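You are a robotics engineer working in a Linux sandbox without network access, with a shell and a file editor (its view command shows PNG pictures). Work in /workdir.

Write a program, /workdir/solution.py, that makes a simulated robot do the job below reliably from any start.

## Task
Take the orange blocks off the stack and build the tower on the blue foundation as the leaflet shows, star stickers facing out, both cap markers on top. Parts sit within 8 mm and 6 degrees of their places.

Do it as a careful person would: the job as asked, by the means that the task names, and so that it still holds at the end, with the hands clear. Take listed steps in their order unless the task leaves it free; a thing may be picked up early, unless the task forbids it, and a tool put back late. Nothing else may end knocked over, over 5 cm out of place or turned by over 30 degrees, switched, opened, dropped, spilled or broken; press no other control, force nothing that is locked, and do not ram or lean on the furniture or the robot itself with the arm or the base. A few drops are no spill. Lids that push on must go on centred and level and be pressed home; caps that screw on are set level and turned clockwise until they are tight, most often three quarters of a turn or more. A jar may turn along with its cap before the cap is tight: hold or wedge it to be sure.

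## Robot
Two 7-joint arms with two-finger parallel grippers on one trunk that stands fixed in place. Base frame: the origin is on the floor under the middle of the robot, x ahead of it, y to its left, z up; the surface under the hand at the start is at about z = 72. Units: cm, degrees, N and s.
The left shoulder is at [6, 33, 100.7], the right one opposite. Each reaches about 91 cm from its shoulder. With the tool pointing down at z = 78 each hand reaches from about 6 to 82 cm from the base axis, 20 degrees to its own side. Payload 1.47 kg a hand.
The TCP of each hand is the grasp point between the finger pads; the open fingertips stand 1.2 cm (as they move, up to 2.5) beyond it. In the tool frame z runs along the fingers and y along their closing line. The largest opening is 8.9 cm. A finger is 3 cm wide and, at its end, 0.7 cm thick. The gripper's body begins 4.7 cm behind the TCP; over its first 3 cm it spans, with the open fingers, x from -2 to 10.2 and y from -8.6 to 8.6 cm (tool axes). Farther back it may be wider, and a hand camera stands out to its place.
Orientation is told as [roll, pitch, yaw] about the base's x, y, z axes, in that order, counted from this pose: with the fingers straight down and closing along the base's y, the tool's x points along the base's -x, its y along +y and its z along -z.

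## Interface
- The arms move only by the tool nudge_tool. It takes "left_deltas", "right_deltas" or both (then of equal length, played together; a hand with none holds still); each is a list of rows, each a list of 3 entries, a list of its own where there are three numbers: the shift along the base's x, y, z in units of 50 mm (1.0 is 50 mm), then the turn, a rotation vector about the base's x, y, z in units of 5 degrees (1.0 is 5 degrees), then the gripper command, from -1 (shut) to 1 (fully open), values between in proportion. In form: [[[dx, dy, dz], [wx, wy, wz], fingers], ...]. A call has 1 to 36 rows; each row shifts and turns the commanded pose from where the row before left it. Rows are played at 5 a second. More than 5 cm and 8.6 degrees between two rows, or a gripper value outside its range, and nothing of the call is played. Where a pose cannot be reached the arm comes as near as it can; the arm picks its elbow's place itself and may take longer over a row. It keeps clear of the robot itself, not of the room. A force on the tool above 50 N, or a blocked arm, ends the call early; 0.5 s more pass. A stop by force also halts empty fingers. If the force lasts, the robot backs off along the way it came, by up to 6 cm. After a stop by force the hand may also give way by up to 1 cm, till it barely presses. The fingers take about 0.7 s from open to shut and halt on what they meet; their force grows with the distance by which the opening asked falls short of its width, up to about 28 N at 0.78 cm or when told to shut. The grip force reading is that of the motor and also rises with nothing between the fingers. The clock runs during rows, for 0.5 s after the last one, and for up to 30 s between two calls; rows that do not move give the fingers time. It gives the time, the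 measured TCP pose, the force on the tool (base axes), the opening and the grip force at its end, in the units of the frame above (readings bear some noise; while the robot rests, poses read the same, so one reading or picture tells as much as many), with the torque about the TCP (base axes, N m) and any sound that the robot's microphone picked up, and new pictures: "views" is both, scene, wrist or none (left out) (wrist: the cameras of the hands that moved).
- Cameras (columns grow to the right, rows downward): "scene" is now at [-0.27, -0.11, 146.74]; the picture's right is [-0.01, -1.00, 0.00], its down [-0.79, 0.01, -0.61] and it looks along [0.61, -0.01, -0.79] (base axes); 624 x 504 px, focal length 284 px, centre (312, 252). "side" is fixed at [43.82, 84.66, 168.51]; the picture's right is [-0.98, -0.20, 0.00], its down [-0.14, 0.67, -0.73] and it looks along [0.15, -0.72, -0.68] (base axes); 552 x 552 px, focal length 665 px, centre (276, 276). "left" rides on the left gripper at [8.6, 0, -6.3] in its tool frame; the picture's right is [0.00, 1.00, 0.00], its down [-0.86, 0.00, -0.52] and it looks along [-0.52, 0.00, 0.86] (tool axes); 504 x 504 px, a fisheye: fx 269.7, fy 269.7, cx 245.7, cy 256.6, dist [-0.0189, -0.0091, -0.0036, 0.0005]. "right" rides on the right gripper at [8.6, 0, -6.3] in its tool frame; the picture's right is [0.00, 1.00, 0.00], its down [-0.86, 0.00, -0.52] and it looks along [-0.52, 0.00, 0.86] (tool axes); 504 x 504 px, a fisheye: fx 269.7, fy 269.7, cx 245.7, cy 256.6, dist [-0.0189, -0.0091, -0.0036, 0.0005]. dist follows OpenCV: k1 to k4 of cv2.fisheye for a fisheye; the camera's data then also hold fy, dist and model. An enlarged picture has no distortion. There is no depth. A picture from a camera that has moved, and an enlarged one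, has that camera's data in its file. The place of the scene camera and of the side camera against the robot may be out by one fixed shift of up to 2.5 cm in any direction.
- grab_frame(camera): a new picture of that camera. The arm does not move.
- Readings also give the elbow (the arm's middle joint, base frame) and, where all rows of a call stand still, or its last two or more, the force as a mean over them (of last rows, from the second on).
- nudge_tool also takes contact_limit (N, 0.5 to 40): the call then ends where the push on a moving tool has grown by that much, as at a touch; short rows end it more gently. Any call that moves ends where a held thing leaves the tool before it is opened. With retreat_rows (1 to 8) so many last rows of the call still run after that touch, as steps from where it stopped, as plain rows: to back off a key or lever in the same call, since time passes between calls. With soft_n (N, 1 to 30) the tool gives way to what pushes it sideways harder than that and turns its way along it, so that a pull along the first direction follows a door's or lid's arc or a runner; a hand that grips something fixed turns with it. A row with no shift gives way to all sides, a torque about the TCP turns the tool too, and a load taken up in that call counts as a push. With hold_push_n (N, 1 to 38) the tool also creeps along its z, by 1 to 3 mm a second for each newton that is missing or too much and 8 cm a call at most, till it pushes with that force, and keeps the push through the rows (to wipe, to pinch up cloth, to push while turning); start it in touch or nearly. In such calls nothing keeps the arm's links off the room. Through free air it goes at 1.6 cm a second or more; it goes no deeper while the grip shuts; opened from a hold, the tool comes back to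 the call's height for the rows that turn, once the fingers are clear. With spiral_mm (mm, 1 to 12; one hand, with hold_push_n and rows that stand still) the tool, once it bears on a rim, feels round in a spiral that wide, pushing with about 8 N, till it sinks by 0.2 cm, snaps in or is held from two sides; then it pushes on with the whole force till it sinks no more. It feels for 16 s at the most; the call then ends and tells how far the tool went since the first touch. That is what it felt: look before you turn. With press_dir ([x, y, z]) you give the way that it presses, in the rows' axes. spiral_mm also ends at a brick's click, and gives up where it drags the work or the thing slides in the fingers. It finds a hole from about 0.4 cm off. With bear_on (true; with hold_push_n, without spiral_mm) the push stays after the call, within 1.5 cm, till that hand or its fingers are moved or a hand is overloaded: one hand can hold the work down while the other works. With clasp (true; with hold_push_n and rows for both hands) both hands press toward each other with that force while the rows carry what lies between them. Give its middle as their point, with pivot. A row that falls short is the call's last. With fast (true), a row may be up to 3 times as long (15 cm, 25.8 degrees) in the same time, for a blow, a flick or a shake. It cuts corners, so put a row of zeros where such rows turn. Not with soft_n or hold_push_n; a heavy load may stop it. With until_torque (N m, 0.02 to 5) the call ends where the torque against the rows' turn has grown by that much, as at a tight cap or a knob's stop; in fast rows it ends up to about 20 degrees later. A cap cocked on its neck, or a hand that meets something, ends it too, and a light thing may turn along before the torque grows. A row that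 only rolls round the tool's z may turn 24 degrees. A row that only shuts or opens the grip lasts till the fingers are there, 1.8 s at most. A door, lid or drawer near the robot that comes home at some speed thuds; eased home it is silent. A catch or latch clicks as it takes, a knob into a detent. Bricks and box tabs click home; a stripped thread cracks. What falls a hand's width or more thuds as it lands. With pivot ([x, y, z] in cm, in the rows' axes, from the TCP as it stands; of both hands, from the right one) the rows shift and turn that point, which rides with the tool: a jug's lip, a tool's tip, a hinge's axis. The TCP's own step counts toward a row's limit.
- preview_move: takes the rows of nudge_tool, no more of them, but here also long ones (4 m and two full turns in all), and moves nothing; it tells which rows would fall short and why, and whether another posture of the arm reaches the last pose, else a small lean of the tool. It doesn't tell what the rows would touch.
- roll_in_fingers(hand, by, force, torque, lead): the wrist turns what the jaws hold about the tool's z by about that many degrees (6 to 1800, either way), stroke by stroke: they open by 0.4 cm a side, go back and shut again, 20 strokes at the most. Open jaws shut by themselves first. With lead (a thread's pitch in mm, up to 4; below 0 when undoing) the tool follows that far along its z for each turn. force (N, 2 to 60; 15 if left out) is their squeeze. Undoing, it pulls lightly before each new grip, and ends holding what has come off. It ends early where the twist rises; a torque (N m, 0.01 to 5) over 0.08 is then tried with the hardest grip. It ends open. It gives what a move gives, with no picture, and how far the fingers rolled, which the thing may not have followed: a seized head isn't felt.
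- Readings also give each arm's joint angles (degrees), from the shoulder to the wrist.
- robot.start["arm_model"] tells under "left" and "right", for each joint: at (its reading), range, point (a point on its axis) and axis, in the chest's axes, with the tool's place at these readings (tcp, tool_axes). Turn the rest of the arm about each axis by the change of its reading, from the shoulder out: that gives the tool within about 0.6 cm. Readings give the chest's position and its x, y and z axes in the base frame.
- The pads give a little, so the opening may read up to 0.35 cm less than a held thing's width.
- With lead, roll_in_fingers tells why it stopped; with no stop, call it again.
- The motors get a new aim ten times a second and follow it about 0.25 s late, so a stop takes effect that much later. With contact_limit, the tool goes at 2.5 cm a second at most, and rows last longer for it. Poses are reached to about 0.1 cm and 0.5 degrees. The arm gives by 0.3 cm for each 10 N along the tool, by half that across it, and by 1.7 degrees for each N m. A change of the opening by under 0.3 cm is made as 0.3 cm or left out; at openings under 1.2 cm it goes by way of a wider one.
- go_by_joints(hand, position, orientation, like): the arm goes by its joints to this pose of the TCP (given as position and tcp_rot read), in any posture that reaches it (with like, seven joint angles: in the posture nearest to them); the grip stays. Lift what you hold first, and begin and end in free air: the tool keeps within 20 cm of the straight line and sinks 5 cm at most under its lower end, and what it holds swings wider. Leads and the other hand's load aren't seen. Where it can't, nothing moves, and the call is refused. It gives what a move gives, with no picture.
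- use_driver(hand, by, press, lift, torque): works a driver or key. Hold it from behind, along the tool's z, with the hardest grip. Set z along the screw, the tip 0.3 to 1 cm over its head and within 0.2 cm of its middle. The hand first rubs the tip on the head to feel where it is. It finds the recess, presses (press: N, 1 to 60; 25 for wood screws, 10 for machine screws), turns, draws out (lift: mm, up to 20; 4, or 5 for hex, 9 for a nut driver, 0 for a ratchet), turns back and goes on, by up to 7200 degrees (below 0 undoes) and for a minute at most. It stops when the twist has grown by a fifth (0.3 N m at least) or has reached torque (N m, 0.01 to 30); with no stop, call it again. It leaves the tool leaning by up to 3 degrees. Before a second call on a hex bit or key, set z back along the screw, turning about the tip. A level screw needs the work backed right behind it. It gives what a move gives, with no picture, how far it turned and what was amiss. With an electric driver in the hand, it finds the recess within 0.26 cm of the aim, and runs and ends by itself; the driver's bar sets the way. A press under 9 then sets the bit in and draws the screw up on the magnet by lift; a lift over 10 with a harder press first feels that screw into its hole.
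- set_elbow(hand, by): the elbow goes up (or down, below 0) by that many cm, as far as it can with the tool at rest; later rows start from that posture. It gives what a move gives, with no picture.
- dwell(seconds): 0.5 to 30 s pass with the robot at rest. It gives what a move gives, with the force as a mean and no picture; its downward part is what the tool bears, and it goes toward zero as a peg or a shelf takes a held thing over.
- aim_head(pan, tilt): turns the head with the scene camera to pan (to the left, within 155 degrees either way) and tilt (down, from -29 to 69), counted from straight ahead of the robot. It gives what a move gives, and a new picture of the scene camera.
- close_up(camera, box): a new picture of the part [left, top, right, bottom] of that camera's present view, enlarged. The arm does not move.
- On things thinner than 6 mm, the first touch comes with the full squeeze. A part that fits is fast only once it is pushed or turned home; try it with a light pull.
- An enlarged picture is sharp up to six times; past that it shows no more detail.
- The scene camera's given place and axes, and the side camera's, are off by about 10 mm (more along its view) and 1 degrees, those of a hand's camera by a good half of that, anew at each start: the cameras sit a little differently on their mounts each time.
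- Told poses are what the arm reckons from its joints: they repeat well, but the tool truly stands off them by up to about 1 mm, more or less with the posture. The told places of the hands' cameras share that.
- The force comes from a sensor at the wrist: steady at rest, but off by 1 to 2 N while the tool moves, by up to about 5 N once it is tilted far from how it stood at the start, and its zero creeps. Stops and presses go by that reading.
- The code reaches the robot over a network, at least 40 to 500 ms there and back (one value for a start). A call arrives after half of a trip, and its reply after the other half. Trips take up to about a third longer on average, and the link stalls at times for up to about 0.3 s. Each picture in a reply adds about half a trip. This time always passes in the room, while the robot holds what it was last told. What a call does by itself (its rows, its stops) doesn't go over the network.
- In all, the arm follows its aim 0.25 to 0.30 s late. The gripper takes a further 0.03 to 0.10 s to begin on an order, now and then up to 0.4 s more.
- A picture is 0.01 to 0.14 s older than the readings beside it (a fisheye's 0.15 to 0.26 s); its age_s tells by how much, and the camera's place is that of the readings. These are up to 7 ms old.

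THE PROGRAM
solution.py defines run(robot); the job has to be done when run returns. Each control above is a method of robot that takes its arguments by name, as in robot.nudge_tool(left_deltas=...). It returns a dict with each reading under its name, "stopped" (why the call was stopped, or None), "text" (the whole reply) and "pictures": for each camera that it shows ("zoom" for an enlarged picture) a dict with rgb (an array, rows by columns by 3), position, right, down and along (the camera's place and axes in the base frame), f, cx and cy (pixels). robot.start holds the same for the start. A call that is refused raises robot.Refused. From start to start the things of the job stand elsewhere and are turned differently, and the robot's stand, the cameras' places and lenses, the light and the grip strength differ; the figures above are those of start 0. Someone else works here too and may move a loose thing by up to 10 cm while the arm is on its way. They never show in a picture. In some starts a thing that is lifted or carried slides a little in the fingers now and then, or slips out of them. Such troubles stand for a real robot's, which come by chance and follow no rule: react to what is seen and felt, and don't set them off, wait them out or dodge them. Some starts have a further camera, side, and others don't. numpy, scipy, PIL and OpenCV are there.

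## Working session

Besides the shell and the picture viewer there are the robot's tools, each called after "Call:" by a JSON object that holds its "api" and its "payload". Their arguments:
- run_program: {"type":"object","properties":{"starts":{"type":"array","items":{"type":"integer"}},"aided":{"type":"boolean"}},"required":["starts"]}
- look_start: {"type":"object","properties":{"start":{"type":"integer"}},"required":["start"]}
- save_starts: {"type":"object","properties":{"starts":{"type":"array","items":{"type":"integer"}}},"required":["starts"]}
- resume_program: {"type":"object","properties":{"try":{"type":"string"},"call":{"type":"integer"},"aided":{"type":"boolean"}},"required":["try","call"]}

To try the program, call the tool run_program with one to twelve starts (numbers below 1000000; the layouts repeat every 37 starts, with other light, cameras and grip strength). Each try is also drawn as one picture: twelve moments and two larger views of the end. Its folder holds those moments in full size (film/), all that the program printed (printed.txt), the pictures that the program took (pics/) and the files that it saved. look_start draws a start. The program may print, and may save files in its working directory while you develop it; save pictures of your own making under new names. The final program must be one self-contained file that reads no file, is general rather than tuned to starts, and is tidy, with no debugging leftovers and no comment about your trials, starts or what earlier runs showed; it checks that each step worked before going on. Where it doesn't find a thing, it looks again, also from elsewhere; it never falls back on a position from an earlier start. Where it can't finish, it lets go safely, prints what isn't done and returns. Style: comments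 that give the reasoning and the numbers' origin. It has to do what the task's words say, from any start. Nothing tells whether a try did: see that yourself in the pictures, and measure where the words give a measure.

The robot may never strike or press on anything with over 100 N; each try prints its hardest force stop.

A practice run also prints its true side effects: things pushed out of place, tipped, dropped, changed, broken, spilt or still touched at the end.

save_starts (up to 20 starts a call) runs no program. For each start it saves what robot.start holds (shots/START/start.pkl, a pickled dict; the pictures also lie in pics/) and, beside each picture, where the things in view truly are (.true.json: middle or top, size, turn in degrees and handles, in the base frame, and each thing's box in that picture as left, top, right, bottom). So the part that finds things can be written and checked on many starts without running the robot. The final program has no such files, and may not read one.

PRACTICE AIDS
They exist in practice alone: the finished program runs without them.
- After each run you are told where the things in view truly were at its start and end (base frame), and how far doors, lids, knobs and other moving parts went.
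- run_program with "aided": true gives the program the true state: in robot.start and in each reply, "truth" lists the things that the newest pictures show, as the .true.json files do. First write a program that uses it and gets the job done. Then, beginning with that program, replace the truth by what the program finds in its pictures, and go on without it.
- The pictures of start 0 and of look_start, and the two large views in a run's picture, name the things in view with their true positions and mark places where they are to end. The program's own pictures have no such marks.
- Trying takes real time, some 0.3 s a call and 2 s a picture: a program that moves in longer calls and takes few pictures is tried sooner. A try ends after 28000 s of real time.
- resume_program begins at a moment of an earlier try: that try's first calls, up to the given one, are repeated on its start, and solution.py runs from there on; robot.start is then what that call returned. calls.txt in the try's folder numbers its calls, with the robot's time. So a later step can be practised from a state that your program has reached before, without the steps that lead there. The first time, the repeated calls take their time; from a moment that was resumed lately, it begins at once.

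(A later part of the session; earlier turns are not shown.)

View /workdir/v/sheet12.png

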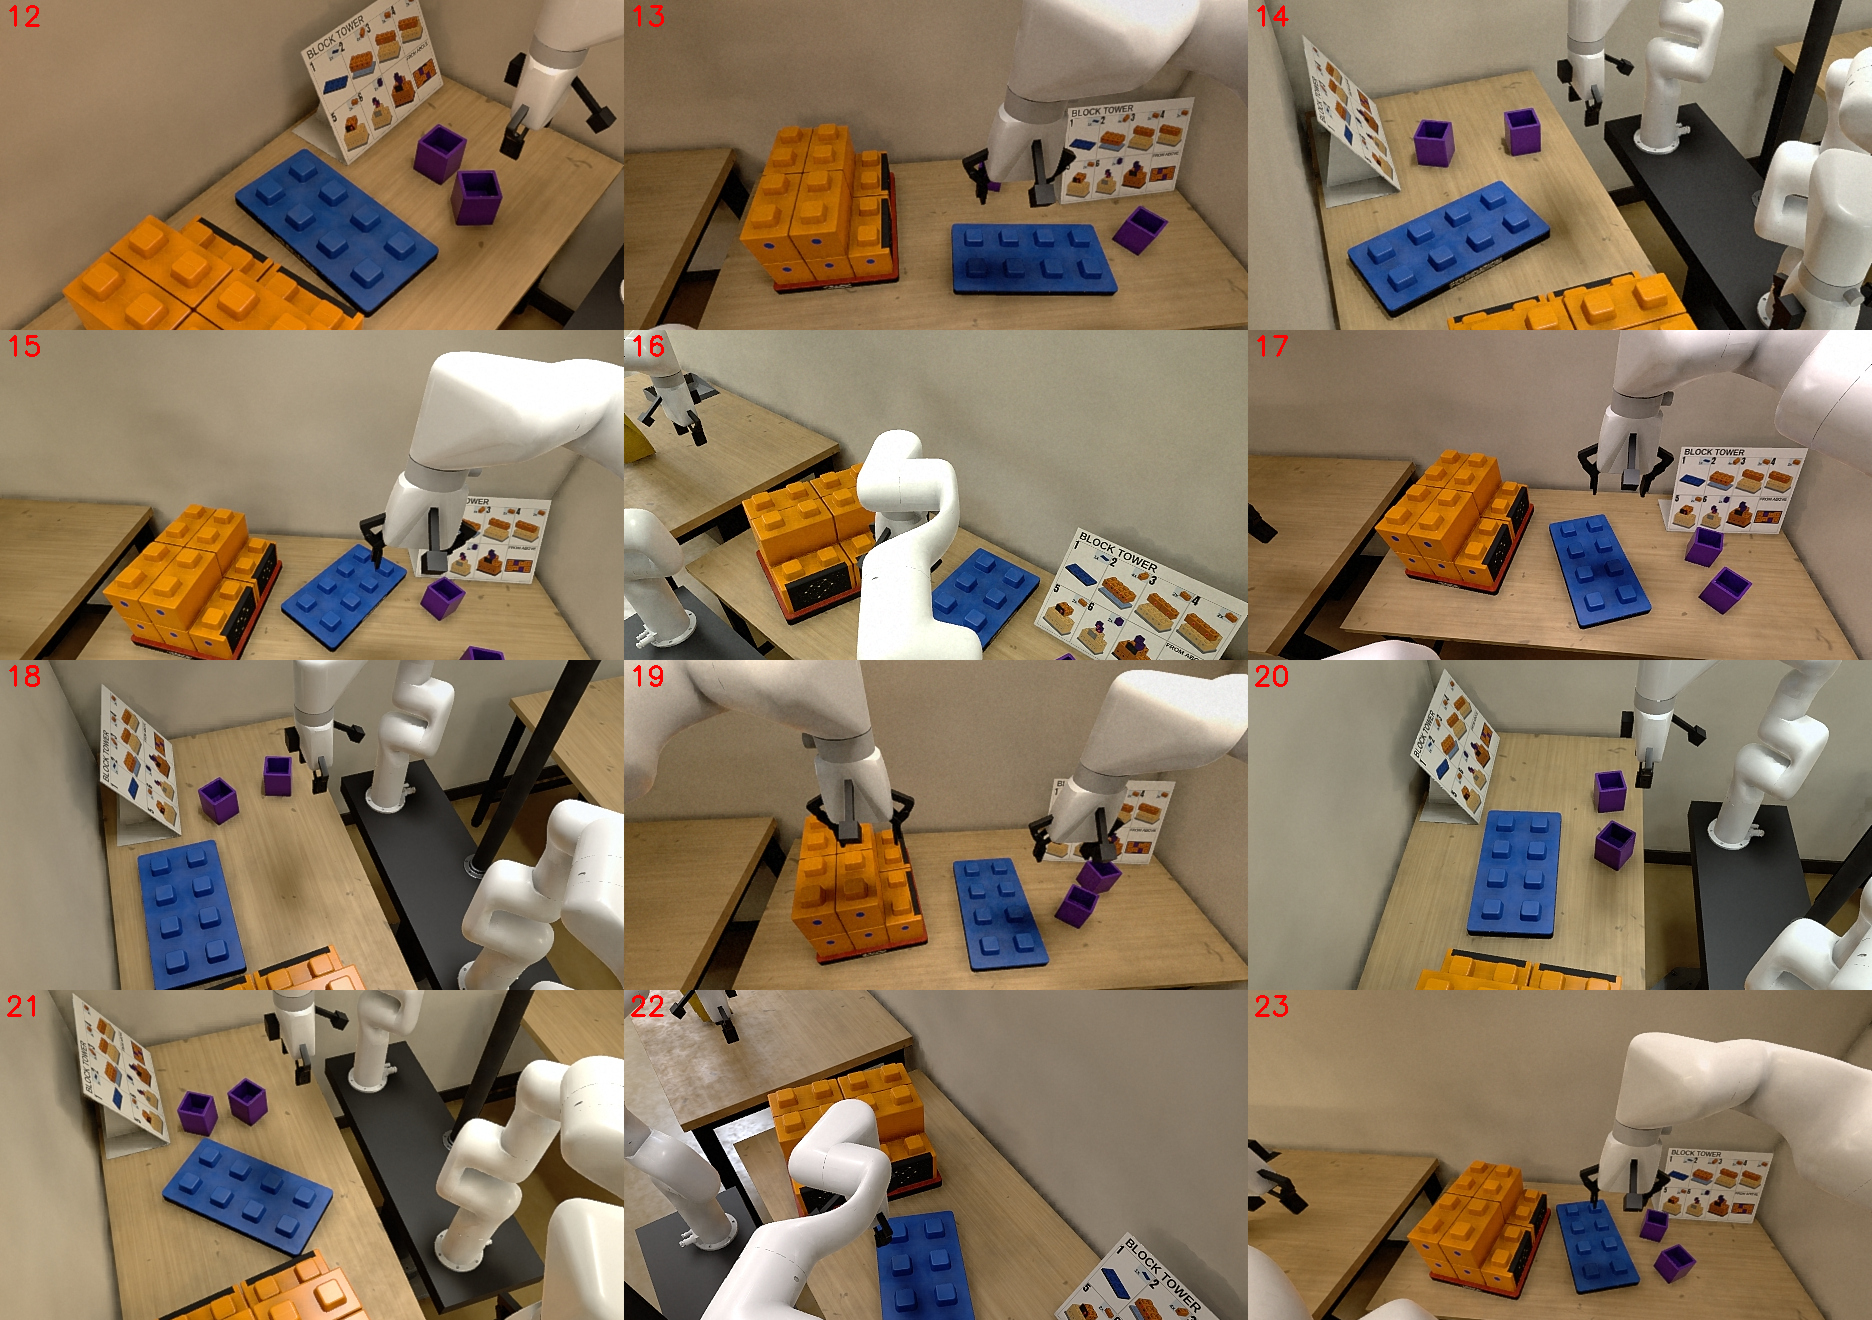

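View /workdir/v/sheet24.png

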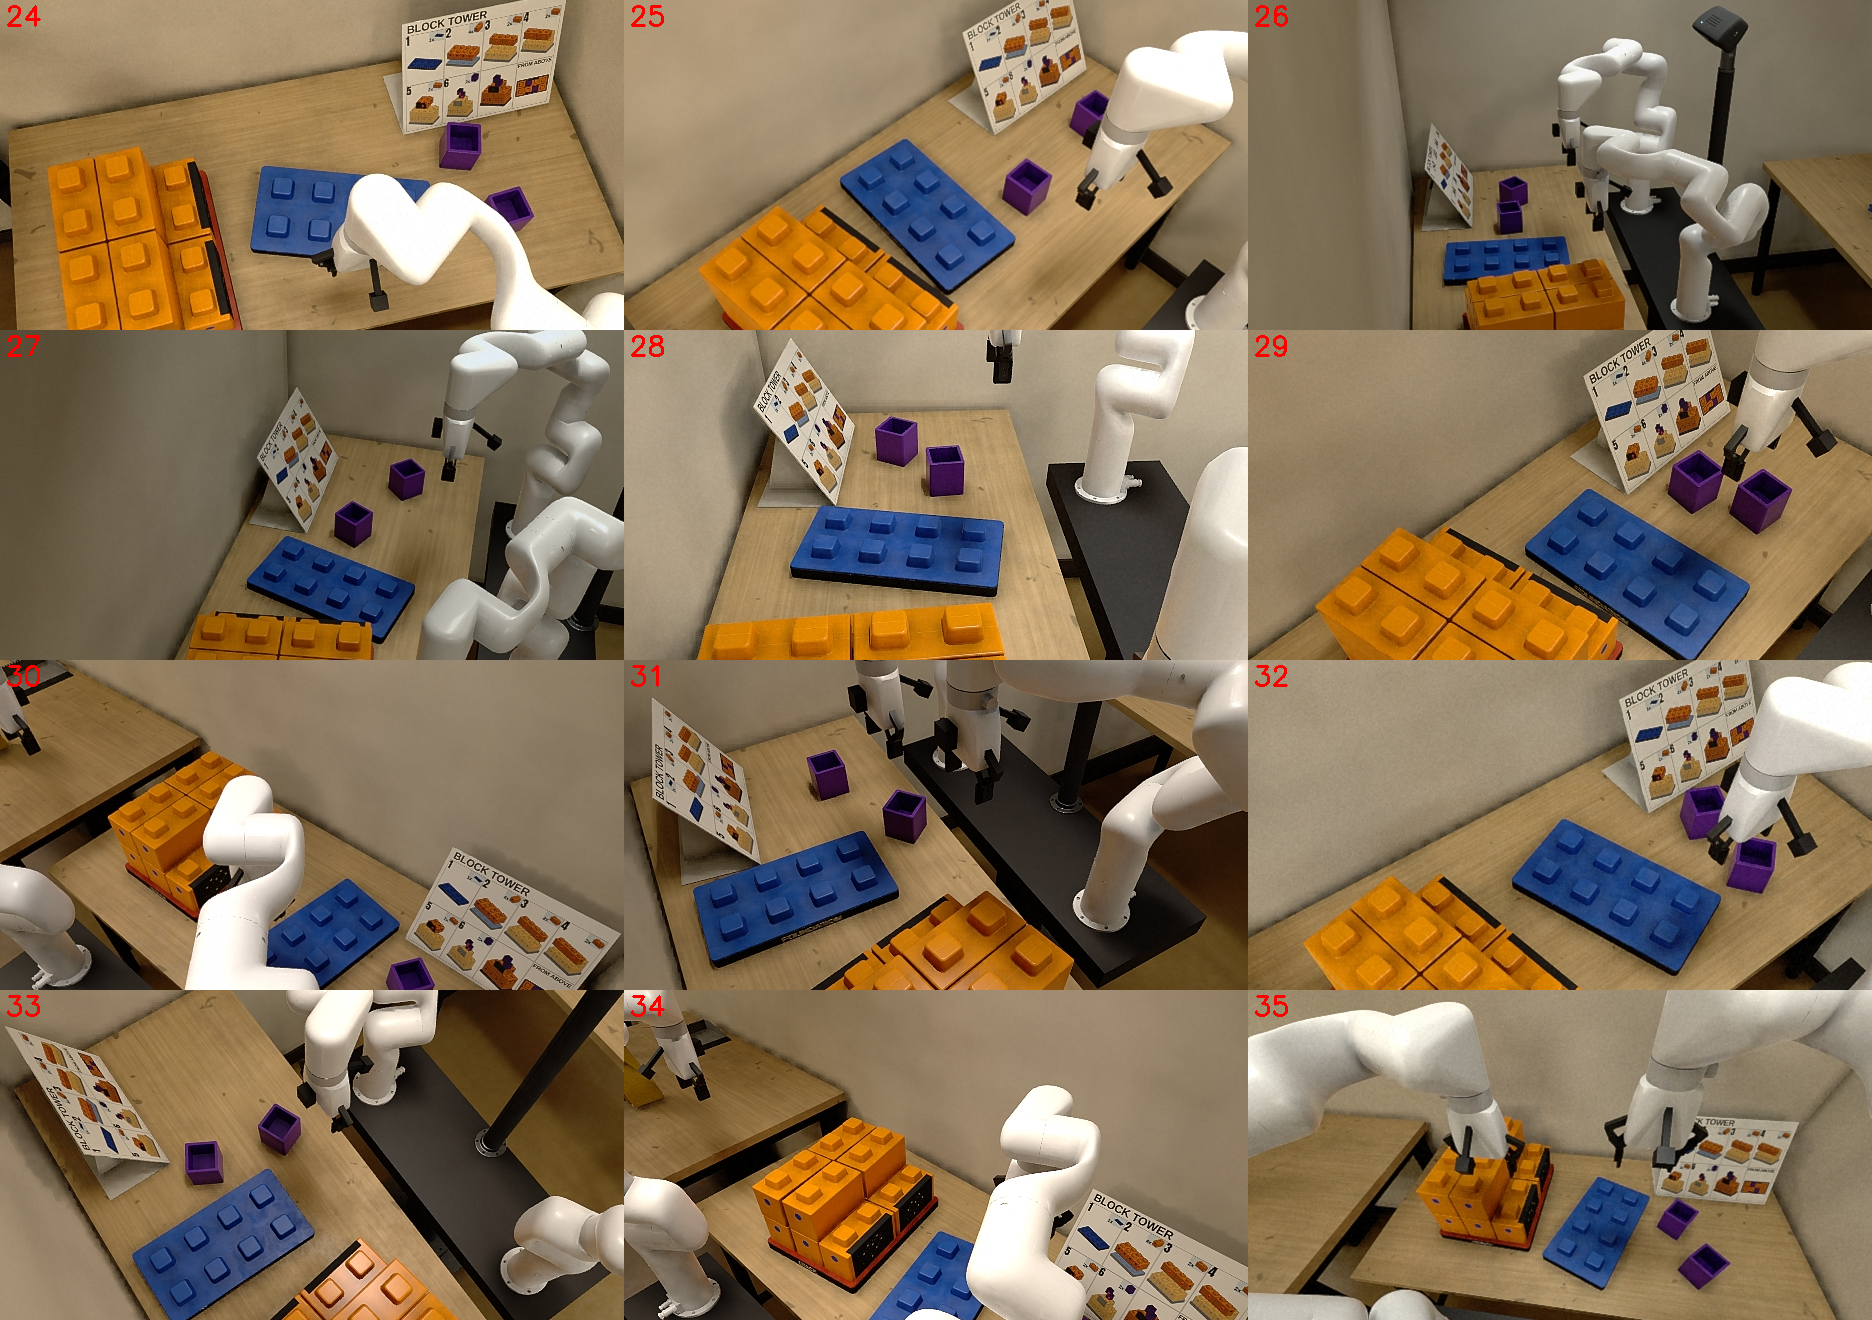

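```bash
cd /workdir; cat > solution.py <<'E'
import numpy as np, cv2
def run(robot):
    def z(name, cam, box):
        r=robot.close_up(camera=cam, box=box)
        p=r['pictures']['zoom']
        print(name, p['rgb'].shape, {k:v for k,v in p.items() if k!='rgb'}, r['t'])
        cv2.imwrite(name+'.png', p['rgb'][...,::-1])
    z('leaf','scene',[390,10,580,160])
    z('l1','scene',[400,45,490,100])
    z('l2','scene',[480,25,570,90])
    z('l3','scene',[400,95,490,155])
    z('l4','scene',[475,75,565,140])
    z('st','scene',[40,150,250,380])
    print(robot.start['text'])
    print([k for k in dir(robot) if not k.startswith('_')])
E
```

```text
(no output)
```

Call:
{"api": "run_program", "payload": {"starts": [24]}}

```text
start 24: the program crashed; ended at 0 s after 1 calls; force stops 0; side effects: none; picture: runs/003_start24/film.png
truly, at the start (base frame, cm): foundation plate middle [59.8, -20.4, 74.8], turned 72.0 degrees; practice block middle [46.6, 26.3, 91.5], turned -87.0 degrees; practice block middle [67.2, 27.3, 91.5], turned -87.0 degrees; practice block middle [46.1, 36.6, 91.5], turned -87.0 degrees; practice block middle [66.7, 37.6, 91.5], turned -87.0 degrees; practice block middle [46.6, 26.3, 81.3], turned -87.0 degrees; practice block middle [67.2, 27.3, 81.3], turned -87.0 degrees; practice block middle [46.1, 36.6, 81.3], turned -87.0 degrees; practice block middle [66.7, 37.6, 81.3], turned -87.0 degrees; starred practice block middle [47.1, 16.0, 81.3], turned -87.0 degrees; starred practice block middle [67.7, 17.0, 81.3], turned -87.0 degrees; cap marker middle [50.8, -59.7, 76.7], turned 5.0 degrees; cap marker middle [71.1, -54.3, 76.7], turned -108.0 degrees
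truly, at the end (base frame, cm): foundation plate middle [59.8, -20.4, 74.8], turned 72.0 degrees; practice block middle [46.6, 26.3, 91.5], turned -87.0 degrees; practice block middle [67.2, 27.3, 91.5], turned -87.0 degrees; practice block middle [46.1, 36.6, 91.5], turned -87.0 degrees; practice block middle [66.7, 37.6, 91.5], turned -87.0 degrees; practice block middle [46.6, 26.3, 81.3], turned -87.0 degrees; practice block middle [67.2, 27.3, 81.3], turned -87.0 degrees; practice block middle [46.1, 36.6, 81.3], turned -87.0 degrees; practice block middle [66.7, 37.6, 81.3], turned -87.0 degrees; starred practice block middle [47.1, 16.0, 81.3], turned -87.0 degrees; starred practice block middle [67.7, 17.0, 81.3], turned -87.0 degrees; cap marker middle [50.8, -59.7, 76.7], turned 5.0 degrees; cap marker middle [71.1, -54.3, 76.7], turned -108.0 degrees
Traceback (most recent call last):
  File "solution.py", line 8, in run
    z('leaf','scene',[390,10,580,160])
    ~^^^^^^^^^^^^^^^^^^^^^^^^^^^^^^^^^
  File "solution.py", line 6, in z
    print(name, p['rgb'].shape, {k:v for k,v in p.items() if k!='rgb'}, r['t'])
                                                                        ~^^^^^
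KeyError: 't'
```

```bash
cd /workdir; sed -i "s/, r\['t'\])/, r['text'])/" solution.py; cat runs/003_start24/printed.txt | head; ls runs/003_start24 runs/003_start24/*
```

```text
Traceback (most recent call last):
  File "solution.py", line 8, in run
    z('leaf','scene',[390,10,580,160])
    ~^^^^^^^^^^^^^^^^^^^^^^^^^^^^^^^^^
  File "solution.py", line 6, in z
    print(name, p['rgb'].shape, {k:v for k,v in p.items() if k!='rgb'}, r['t'])
runs/003_start24/calls.txt
runs/003_start24/film.png
runs/003_start24/printed.txt
runs/003_start24/solution.py

runs/003_start24:
calls.txt
film
film.png
pics
printed.txt
solution.py

runs/003_start24/film:
00_0s.png
01_0s.png
02_0s.png
03_0s.png
04_0s.png
05_0s.png
06_0s.png
07_0s.png
08_0s.png
09_0s.png
10_0s.png
11_0s.png

runs/003_start24/pics:
000_left.json
000_left.png
000_right.json
000_right.png
000_scene.json
000_scene.png
000_side.json
000_side.png
001_zoom.json
001_zoom.png
```

Call:
{"api": "run_program", "payload": {"starts": [24]}}

```text
start 24: the program ran to its end; ended at 1 s after 6 calls; force stops 0; side effects: none; picture: runs/004_start24/film.png
truly, at the start (base frame, cm): foundation plate middle [59.8, -20.4, 74.8], turned 72.0 degrees; practice block middle [46.6, 26.3, 91.5], turned -87.0 degrees; practice block middle [67.2, 27.3, 91.5], turned -87.0 degrees; practice block middle [46.1, 36.6, 91.5], turned -87.0 degrees; practice block middle [66.7, 37.6, 91.5], turned -87.0 degrees; practice block middle [46.6, 26.3, 81.3], turned -87.0 degrees; practice block middle [67.2, 27.3, 81.3], turned -87.0 degrees; practice block middle [46.1, 36.6, 81.3], turned -87.0 degrees; practice block middle [66.7, 37.6, 81.3], turned -87.0 degrees; starred practice block middle [47.1, 16.0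, 81.3], turned -87.0 degrees; starred practice block middle [67.7, 17.0, 81.3], turned -87.0 degrees; cap marker middle [50.8, -59.7, 76.7], turned 5.0 degrees; cap marker middle [71.1, -54.3, 76.7], turned -108.0 degrees
truly, at the end (base frame, cm): foundation plate middle [59.8, -20.4, 74.8], turned 72.0 degrees; practice block middle [46.6, 26.3, 91.5], turned -87.0 degrees; practice block middle [67.2, 27.3, 91.5], turned -87.0 degrees; practice block middle [46.1, 36.6, 91.5], turned -87.0 degrees; practice block middle [66.7, 37.6, 91.5], turned -87.0 degrees; practice block middle [46.6, 26.3, 81.3], turned -87.0 degrees; practice block middle [67.2, 27.3, 81.3], turned -87.0 degrees; practice block middle [46.1, 36.6, 81.3], turned -87.0 degrees; practice block middle [66.7, 37.6, 81.3], turned -87.0 degrees; starred practice block middle [47.1, 16.0, 81.3], turned -87.0 degrees; starred practice block middle [67.7, 17.0, 81.3], turned -87.0 degrees; cap marker middle [50.8, -59.7, 76.7], turned 5.0 degrees; cap marker middle [71.1, -54.3, 76.7], turned -108.0 degrees
eaf (504, 624, 3) {'position': array([  8.04,   1.15, 210.72]), 'right': array([-0.2269, -0.9739,  0.    ]), 'down': array([-0.9141,  0.213 , -0.3452]), 'along': array([ 0.3362, -0.0783, -0.9385]), 'f': 1901.3, 'cx': -256.2, 'cy': 800.5, 'age_s': 0.044} 3.28 times; it has an f, cx and cy of its own
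l1 (504, 624, 3) {'position': array([  8.04,   1.15, 210.72]), 'right': array([-0.2269, -0.9739,  0.    ]), 'down': array([-0.9141,  0.213 , -0.3452]), 'along': array([ 0.3362, -0.0783, -0.9385]), 'f': 4013.8, 'cx': -610.1, 'cy': 1496.5, 'age_s': 0.047} 6.93 times; it has an f, cx and cy of its own
l2 (504, 624, 3) {'position': array([  8.04,   1.15, 210.72]), 'right': array([-0.2269, -0.9739,  0.    ]), 'down': array([-0.9141,  0.213 , -0.3452]), 'along': array([ 0.3362, -0.0783, -0.9385]), 'f': 4013.8, 'cx': -1164.8, 'cy': 1600.5, 'age_s': 0.027} 6.93 times; it has an f, cx and cy of its own
l3 (504, 624, 3) {'position': array([  8.04,   1.15, 210.72]), 'right': array([-0.2269, -0.9739,  0.    ]), 'down': array([-0.9141,  0.213 , -0.3452]), 'along': array([ 0.3362, -0.0783, -0.9385]), 'f': 4013.8, 'cx': -610.1, 'cy': 1132.5, 'age_s': 0.02} 6.93 times; it has an f, cx and cy of its own
l4 (504, 624, 3) {'position': array([  8.04,   1.15, 210.72]), 'right': array([-0.2269, -0.9739,  0.    ]), 'down': array([-0.9141,  0.213 , -0.3452]), 'along': array([ 0.3362, -0.0783, -0.9385]), 'f': 4013.8, 'cx': -1130.1, 'cy': 1253.9, 'age_s': 0.023} 6.93 times; it has an f, cx and cy of its own
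st (504, 624, 3) {'position': array([  8.04,   1.15, 210.72]), 'right': array([-0.2269, -0.9739,  0.    ]), 'down': array([-0.9141,  0.213 , -0.3452]), 'along': array([ 0.3362, -0.0783, -0.9385]), 'f': 1268.6, 'cx': 677.9, 'cy': 223.5, 'age_s': 0.025} 2.19 times; it has an f, cx and cy of its own
t: 0.0
left_position: [45.22, 66.54, 107.46]
left_tcp_rot: [-0.1, 0.0, 0.0]
left_contact_force: [0.0, 0.0, 0.0]
left_torque: [0.0, 0.0, 0.0]
left_finger_gap: 8.88
left_gripper_force: 0.1
left_joint angles: [-29.0, 7.7, -12.6, 90.2, 1.7, 82.4, 138.2]
left_elbow: [13.3, 38.41, 129.09]
right_position: [36.0, -15.38, 113.81]
right_tcp_rot: [0.0, -0.1, 0.1]
right_contact_force: [0.0, 0.0, 0.0]
right_torque: [0.0, 0.0, 0.0]
right_finger_gap: 8.88
right_gripper_force: 0.0
right_joint angles: [56.3, -25.2, -18.8, 111.5, -8.0, 92.4, -141.2]
right_elbow: [3.02, -40.61, 129.3]
chest position: [-0.0, 0.01, 100.7]
chest axes: [[1.0, -0.0002, 0.0], [0.0002, 1.0, 0.0], [0.0, 0.0, 1.0]]
['Refused', 'start']
```

```bash
cd /workdir/runs/004_start24; python3 -c "
import cv2,numpy as np
a=[cv2.imread(f'l{i}.png') for i in (1,2,3,4)]
cv2.imwrite('/workdir/v/l.png',np.vstack([np.hstack(a[:2]),np.hstack(a[2:])]))"
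```

```text
(no output)
```

View /workdir/v/l.png

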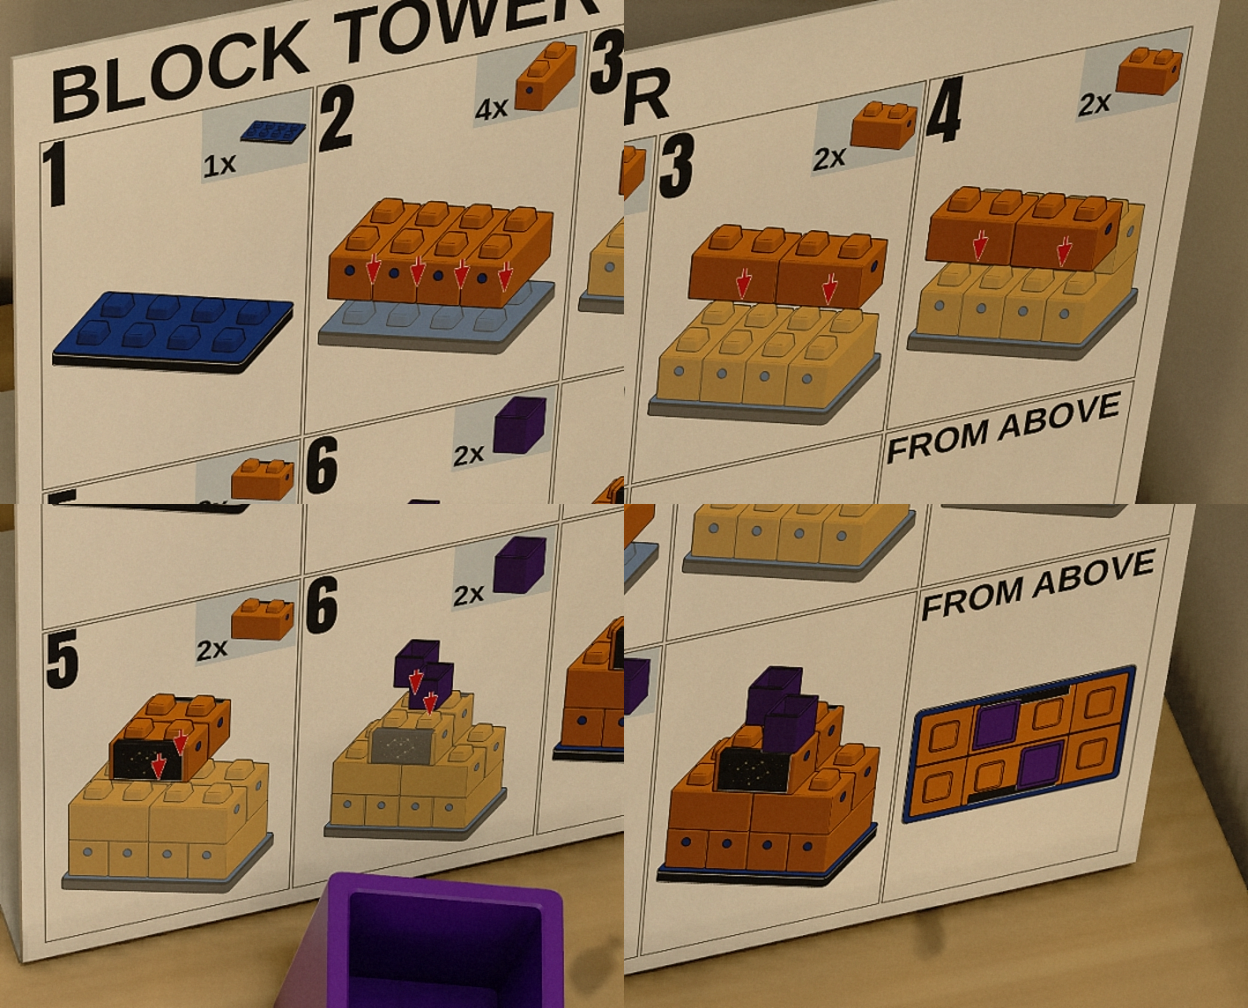

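View /workdir/runs/004_start24/film.png

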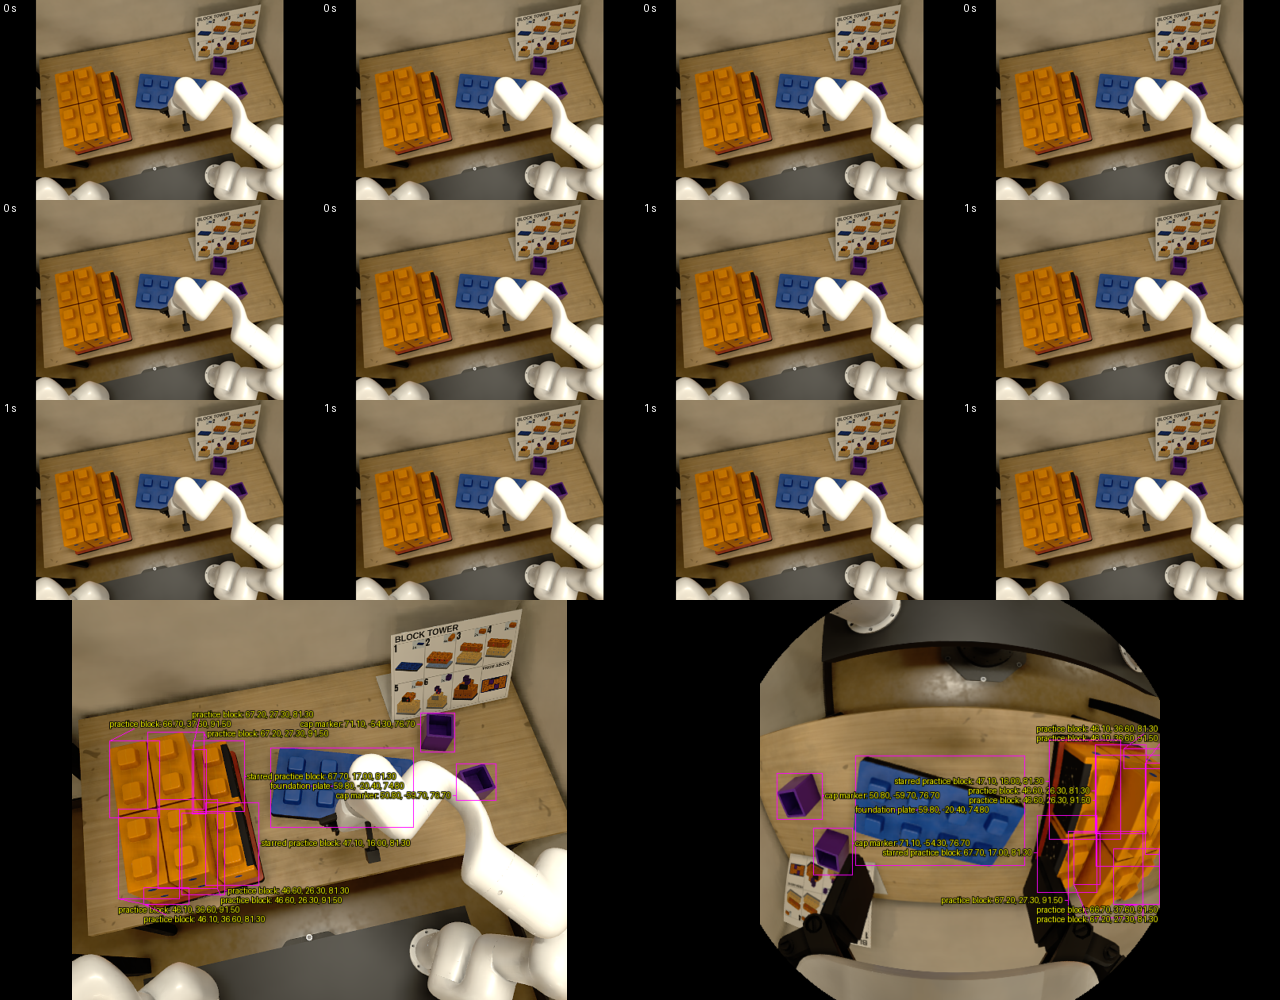

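```bash
mkdir -p /workdir/src /workdir/exp; cd /workdir
cat > exp/base.py <<'E'
import numpy as np, cv2, pickle, time
from scipy.spatial.transform import Rotation as Rot
R_DOWN=np.diag([-1.,1.,-1.])
def Rz(a): return Rot.from_euler('z',a,degrees=True).as_matrix()
def Ry(a): return Rot.from_euler('y',a,degrees=True).as_matrix()
def Rx(a): return Rot.from_euler('x',a,degrees=True).as_matrix()
class Bot:
    def __init__(s,robot):
        s.r=robot; s.last=robot.start; s.grip={'left':1.,'right':1.}; s.n=0
    def pos(s,h): return np.array(s.last[h+'_position'],float)
    def rot(s,h): return Rot.from_euler('xyz',s.last[h+'_tcp_rot'],degrees=True).as_matrix()@R_DOWN
    def show(s,h,tag=''):
        l=s.last
        print(tag,'t',l['t'],'p',l[h+'_position'],l[h+'_tcp_rot'],'F',l[h+'_contact_force'],'T',l[h+'_torque'],'gap',l[h+'_finger_gap'],l[h+'_gripper_force'],'q',l[h+'_joint angles'],'stop',l['stopped'], [x for x in l['text'].split('\n') if not x.startswith(('left_','right_','t:','chest','head'))])
    def rows(s,h,rows,**kw):
        s.last=s.r.nudge_tool(**{h+'_deltas':rows},**kw); return s.last
    def move(s,h,p,R=None,step=3.5,rv=None,grip=None,**kw):
        if grip is not None: s.grip[h]=grip
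        d=np.array(p,float)-s.pos(h)
        if rv is None: rv=np.zeros(3) if R is None else Rot.from_matrix(R@s.rot(h).T).as_rotvec(degrees=True)
        rv=np.array(rv,float)
        n=int(max(np.linalg.norm(d)/step,np.linalg.norm(rv)/7,0))+1
        rows=[[(d/n/5).tolist(),(rv/n/5).tolist(),s.grip[h]]]*n
        for i in range(0,n,36): s.rows(h,rows[i:i+36],**kw)
        return s.last
    def fingers(s,h,g):
        s.grip[h]=g
        return s.rows(h,[[[0,0,0],[0,0,0],g]]*3)
    def pic(s,cam,name,box=None):
        r=s.r.grab_frame(camera=cam) if box is None else s.r.close_up(camera=cam,box=box)
        p=r['pictures'][cam if box is None else 'zoom']
        pickle.dump((p,{k:v for k,v in s.last.items() if k!='pictures'},r.get('truth')),open(name+'.pkl','wb'))
        cv2.imwrite(name+'.png',p['rgb'][...,::-1]); return r
    def dwell(s,t=0.5):
        s.last=s.r.dwell(seconds=t); return s.last
E
cat > exp/e1.py <<'E'
def run(robot):
    b=Bot(robot); h='left'; t0=time.time()
    c=np.array([46.6,26.3]); a=2.85
    u=Rz(a)[:2,0]
    b.move(h,[45,45,115],rv=[0,0,-40]); b.show(h,'a')
    s=c-5.15*u
    b.move(h,[*s,112],Rz(a-90)@R_DOWN); b.show(h,'above')
    b.pic(h,'a1'); b.pic(h,'a1z',[170,200,330,360])
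    b.move(h,[*s,102],Rz(a-90)@R_DOWN,grip=0.6); b.show(h,'above')
    b.pic(h,'a2')
    b.move(h,[*s,94],Rz(a-90)@R_DOWN,step=1,contact_limit=5); b.show(h,'touch')
    p=b.pos(h)
    b.move(h,p+[0,0,0.8]); b.show(h,'up')
    b.pic(h,'a3')
    b.fingers(h,-1); b.show(h,'shut'); b.dwell(); b.show(h,'dwell')
    b.pic(h,'a4')
    b.move(h,b.pos(h)+[0,0,5],step=1); b.show(h,'lift'); b.dwell(); b.show(h,'dwell')
    r=b.pic(h,'a5'); print([t for t in r['truth']['things'] if t['centre'][2]>93] if isinstance(r['truth'],dict) else [t for t in r['truth'] if t['centre'][2]>93])
    b.move(h,b.pos(h)+[0,0,12],step=2); b.show(h,'lift'); b.dwell(); b.show(h,'dwell')
    r=b.pic(h,'a6')
    h='right'
    b.move(h,[45,-15,100],rv=[0,0,-60]); b.show(h,'r')
    b.move(h,[45,-5,100],Rx(75)@Rz(-90)@R_DOWN); b.show(h,'r')
    b.pic(h,'b1')
    print(time.time()-t0)
E
cat exp/base.py exp/e1.py > solution.py
```

```text
(no output)
```

Call:
{"api": "run_program", "payload": {"starts": [24], "aided": true}}

```text
start 24: the program ran to its end; ended at 24 s after 21 calls; force stops 0; side effects: tower block0 is still touched; picture: runs/005_start24/film.png
truly, at the start (base frame, cm): foundation plate middle [59.8, -20.4, 74.8], turned 72.0 degrees; practice block middle [46.6, 26.3, 91.5], turned -87.0 degrees; practice block middle [67.2, 27.3, 91.5], turned -87.0 degrees; practice block middle [46.1, 36.6, 91.5], turned -87.0 degrees; practice block middle [66.7, 37.6, 91.5], turned -87.0 degrees; practice block middle [46.6, 26.3, 81.3], turned -87.0 degrees; practice block middle [67.2, 27.3, 81.3], turned -87.0 degrees; practice block middle [46.1, 36.6, 81.3], turned -87.0 degrees; practice block middle [66.7, 37.6, 81.3], turned -87.0 degrees; starred practice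 block middle [47.1, 16.0, 81.3], turned -87.0 degrees; starred practice block middle [67.7, 17.0, 81.3], turned -87.0 degrees; cap marker middle [50.8, -59.7, 76.7], turned 5.0 degrees; cap marker middle [71.1, -54.3, 76.7], turned -108.0 degrees
truly, at the end (base frame, cm): foundation plate middle [59.8, -20.4, 74.8], turned 72.0 degrees; practice block middle [46.6, 26.3, 108.5], turned -87.0 degrees; practice block middle [67.2, 27.3, 91.5], turned -87.0 degrees; practice block middle [46.1, 36.6, 91.5], turned -87.0 degrees; practice block middle [66.7, 37.6, 91.5], turned -87.0 degrees; practice block middle [46.6, 26.3, 81.3], turned -87.0 degrees; practice block middle [67.2, 27.3, 81.3], turned -87.0 degrees; practice block middle [46.1, 36.6, 81.3], turned -87.0 degrees; practice block middle [66.7, 37.6, 81.3], turned -87.0 degrees; starred practice block middle [47.1, 16.0, 81.3], turned -87.0 degrees; starred practice block middle [67.7, 17.0, 81.3], turned -87.0 degrees; cap marker middle [50.8, -59.7, 76.7], turned 5.0 degrees; cap marker middle [71.1, -54.3, 76.7], turned -108.0 degrees; stack plate middle [56.9, 26.8, 74.8], turned -87.0 degrees
 [-1.7, -21.3, 11.6, 136.9, 4.5, 64.1, 99.8] stop stopped in row 7 (left hand): the force on the tool changed by as much as was asked; the commanded pose now lies on the row's line, as far along as the tool got ["left joints allow a turn about the tool's z of: [340.0, -80.0]", "stopped in row 7 (left hand): the force on the tool changed by as much as was asked; the commanded pose now lies on the row's line, as far along as the tool got"]
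up t 9.6 p [41.46, 26.06, 97.85] [-0.1, 0.2, -87.3] F [-0.2, 0.0, 0.0] T [-0.01, -0.02, 0.0] gap 7.08 0.0 q [-1.7, -21.8, 11.5, 136.1, 4.5, 65.5, 99.8] stop None ["left joints allow a turn about the tool's z of: [340.0, -80.0]"]
shut t 11.1 p [41.51, 26.07, 97.95] [-0.1, -0.4, -87.4] F [-0.1, -0.4, 0.0] T [0.01, -0.05, 0.0] gap 5.24 27.7 q [-1.7, -21.8, 11.2, 136.0, 4.9, 65.5, 99.3] stop None ["left joints allow a turn about the tool's z of: [340.0, -80.0]"]
dwell t 12.2 p [41.5, 26.08, 97.95] [-0.1, -0.4, -87.4] F [0.2, -0.5, -0.1] T [0.01, -0.01, -0.01] gap 5.24 27.5 q [-1.7, -21.8, 11.2, 136.0, 4.9, 65.5, 99.3] stop None []
lift t 14.2 p [41.52, 26.06, 102.88] [-0.3, -0.4, -87.3] F [0.2, -0.1, -2.1] T [0.02, 0.12, 0.0] gap 5.24 27.7 q [-2.0, -23.0, 10.8, 128.8, 4.8, 74.1, 99.3] stop None ["left joints allow a turn about the tool's z of: [350.0, -80.0]"]
dwell t 15.3 p [41.48, 26.05, 102.92] [0.1, 0.0, -87.3] F [0.0, 0.0, -1.8] T [0.0, 0.1, 0.0] gap 5.24 27.9 q [-2.0, -23.4, 11.0, 129.1, 4.5, 73.8, 99.6] stop None []
[{'name': 'practice block', 'centre': [46.6, 26.3, 96.5], 'size': [10.1, 20.3, 12.7], 'yaw': -87.0, 'tilt': 0, 'foot_top_z': [90.1, 102.9]}]
lift t 17.4 p [41.45, 26.11, 114.87] [0.1, 0.0, -87.3] F [0.3, 0.0, -2.3] T [-0.01, 0.13, 0.0] gap 5.24 27.8 q [-2.8, -20.9, 10.5, 107.5, 3.7, 93.0, 99.9] stop None ["left joints allow a turn about the tool's z of: [290.0, -80.0]"]
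dwell t 18.5 p [41.49, 26.08, 114.88] [0.1, 0.0, -87.3] F [0.1, -0.1, -2.0] T [0.02, 0.11, 0.0] gap 5.24 27.5 q [-2.8, -20.8, 10.5, 107.4, 3.7, 93.0, 99.9] stop None []
r t 21.1 p [45.04, -15.06, 100.08] [0.0, 0.0, -60.2] F [0.5, -0.6, 0.1] T [0.08, 0.06, 0.01] gap 8.88 0.1 q [45.0, -9.3, -19.1, 120.9, -3.3, 68.0, -92.4] stop None ["right joints allow a turn about the tool's z of: [270.0, -80.0]"]
r t 24.1 p [45.0, -4.92, 99.92] [0.2, 74.7, -90.0] F [0.4, 0.1, -0.2] T [0.02, 0.02, 0.08] gap 8.88 0.1 q [45.4, -2.6, -35.3, 137.2, 85.0, 71.0, -133.0] stop None ["right joints allow a turn about the tool's z of: [300.0, -40.0]"]
40.68441581726074
```

```bash
cd /workdir/runs/005_start24; head -4 printed.txt | cut -c1-400; cat > /workdir/mont.py <<'E'
import cv2,numpy as np,sys
out,cols,sc=sys.argv[1],int(sys.argv[2]),float(sys.argv[3]); fs=sys.argv[4:]
ims=[cv2.imread(f) for f in fs]
H=max(i.shape[0] for i in ims); W=max(i.shape[1] for i in ims)
ims=[cv2.copyMakeBorder(i,0,H-i.shape[0],0,W-i.shape[1],0) for i in ims]
while len(ims)%cols: ims.append(np.zeros_like(ims[0]))
m=np.vstack([np.hstack(ims[i:i+cols]) for i in range(0,len(ims),cols)])
cv2.imwrite(out,cv2.resize(m,None,fx=sc,fy=sc,interpolation=cv2.INTER_AREA))
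E
python3 /workdir/mont.py /workdir/v/m.png 3 1 a1.png a1z.png a3.png a4.png a6.png b1.png
```

```text
a t 2.0 p [44.98, 44.97, 114.98] [0.0, -0.2, -40.1] F [0.4, 0.0, -0.3] T [0.0, 0.04, 0.01] gap 8.88 0.1 q [-16.2, -11.6, -0.9, 99.1, 0.0, 92.4, 122.9] stop None ["left joints allow a turn about the tool's z of: [300.0, -50.0]"]
above t 4.0 p [41.46, 26.1, 112.0] [0.0, 0.3, -87.0] F [0.1, 0.2, -0.1] T [-0.03, 0.02, 0.0] gap 8.88 0.0 q [-1.8, -22.0, 10.0, 113.1, 3.5, 88.7, 100.4] stop None ["left joints allow a turn about the tool's z of: [350.0, -80.0]"]
above t 5.6 p [41.46, 25.98, 102.06] [-0.1, 0.2, -86.9] F [0.1, 0.1, 0.3] T [-0.01, 0.01, 0.01] gap 7.08 0.0 q [-1.7, -23.0, 11.0, 130.2, 4.3, 72.7, 100.3] stop None ["left joints allow a turn about the tool's z of: [350.0, -80.0]"]
touch t 8.7 p [41.56, 26.02, 97.14] [-0.1, 0.1, -87.3] F [0.3, 0.3, 1.1] T [-0.03, -0.04, 0.0] gap 7.11 0.1 q [-1.7, -21.3, 11.6, 136.9, 4.5, 64.1, 99.8] stop stopped in row 7 (left hand): the force on the tool changed by as much as was asked; the commanded pose now lies on the row's line, as far along as the tool got ["left joints allow a turn about the tool's z of: [340.0, -80.0]", "stopped in r
```

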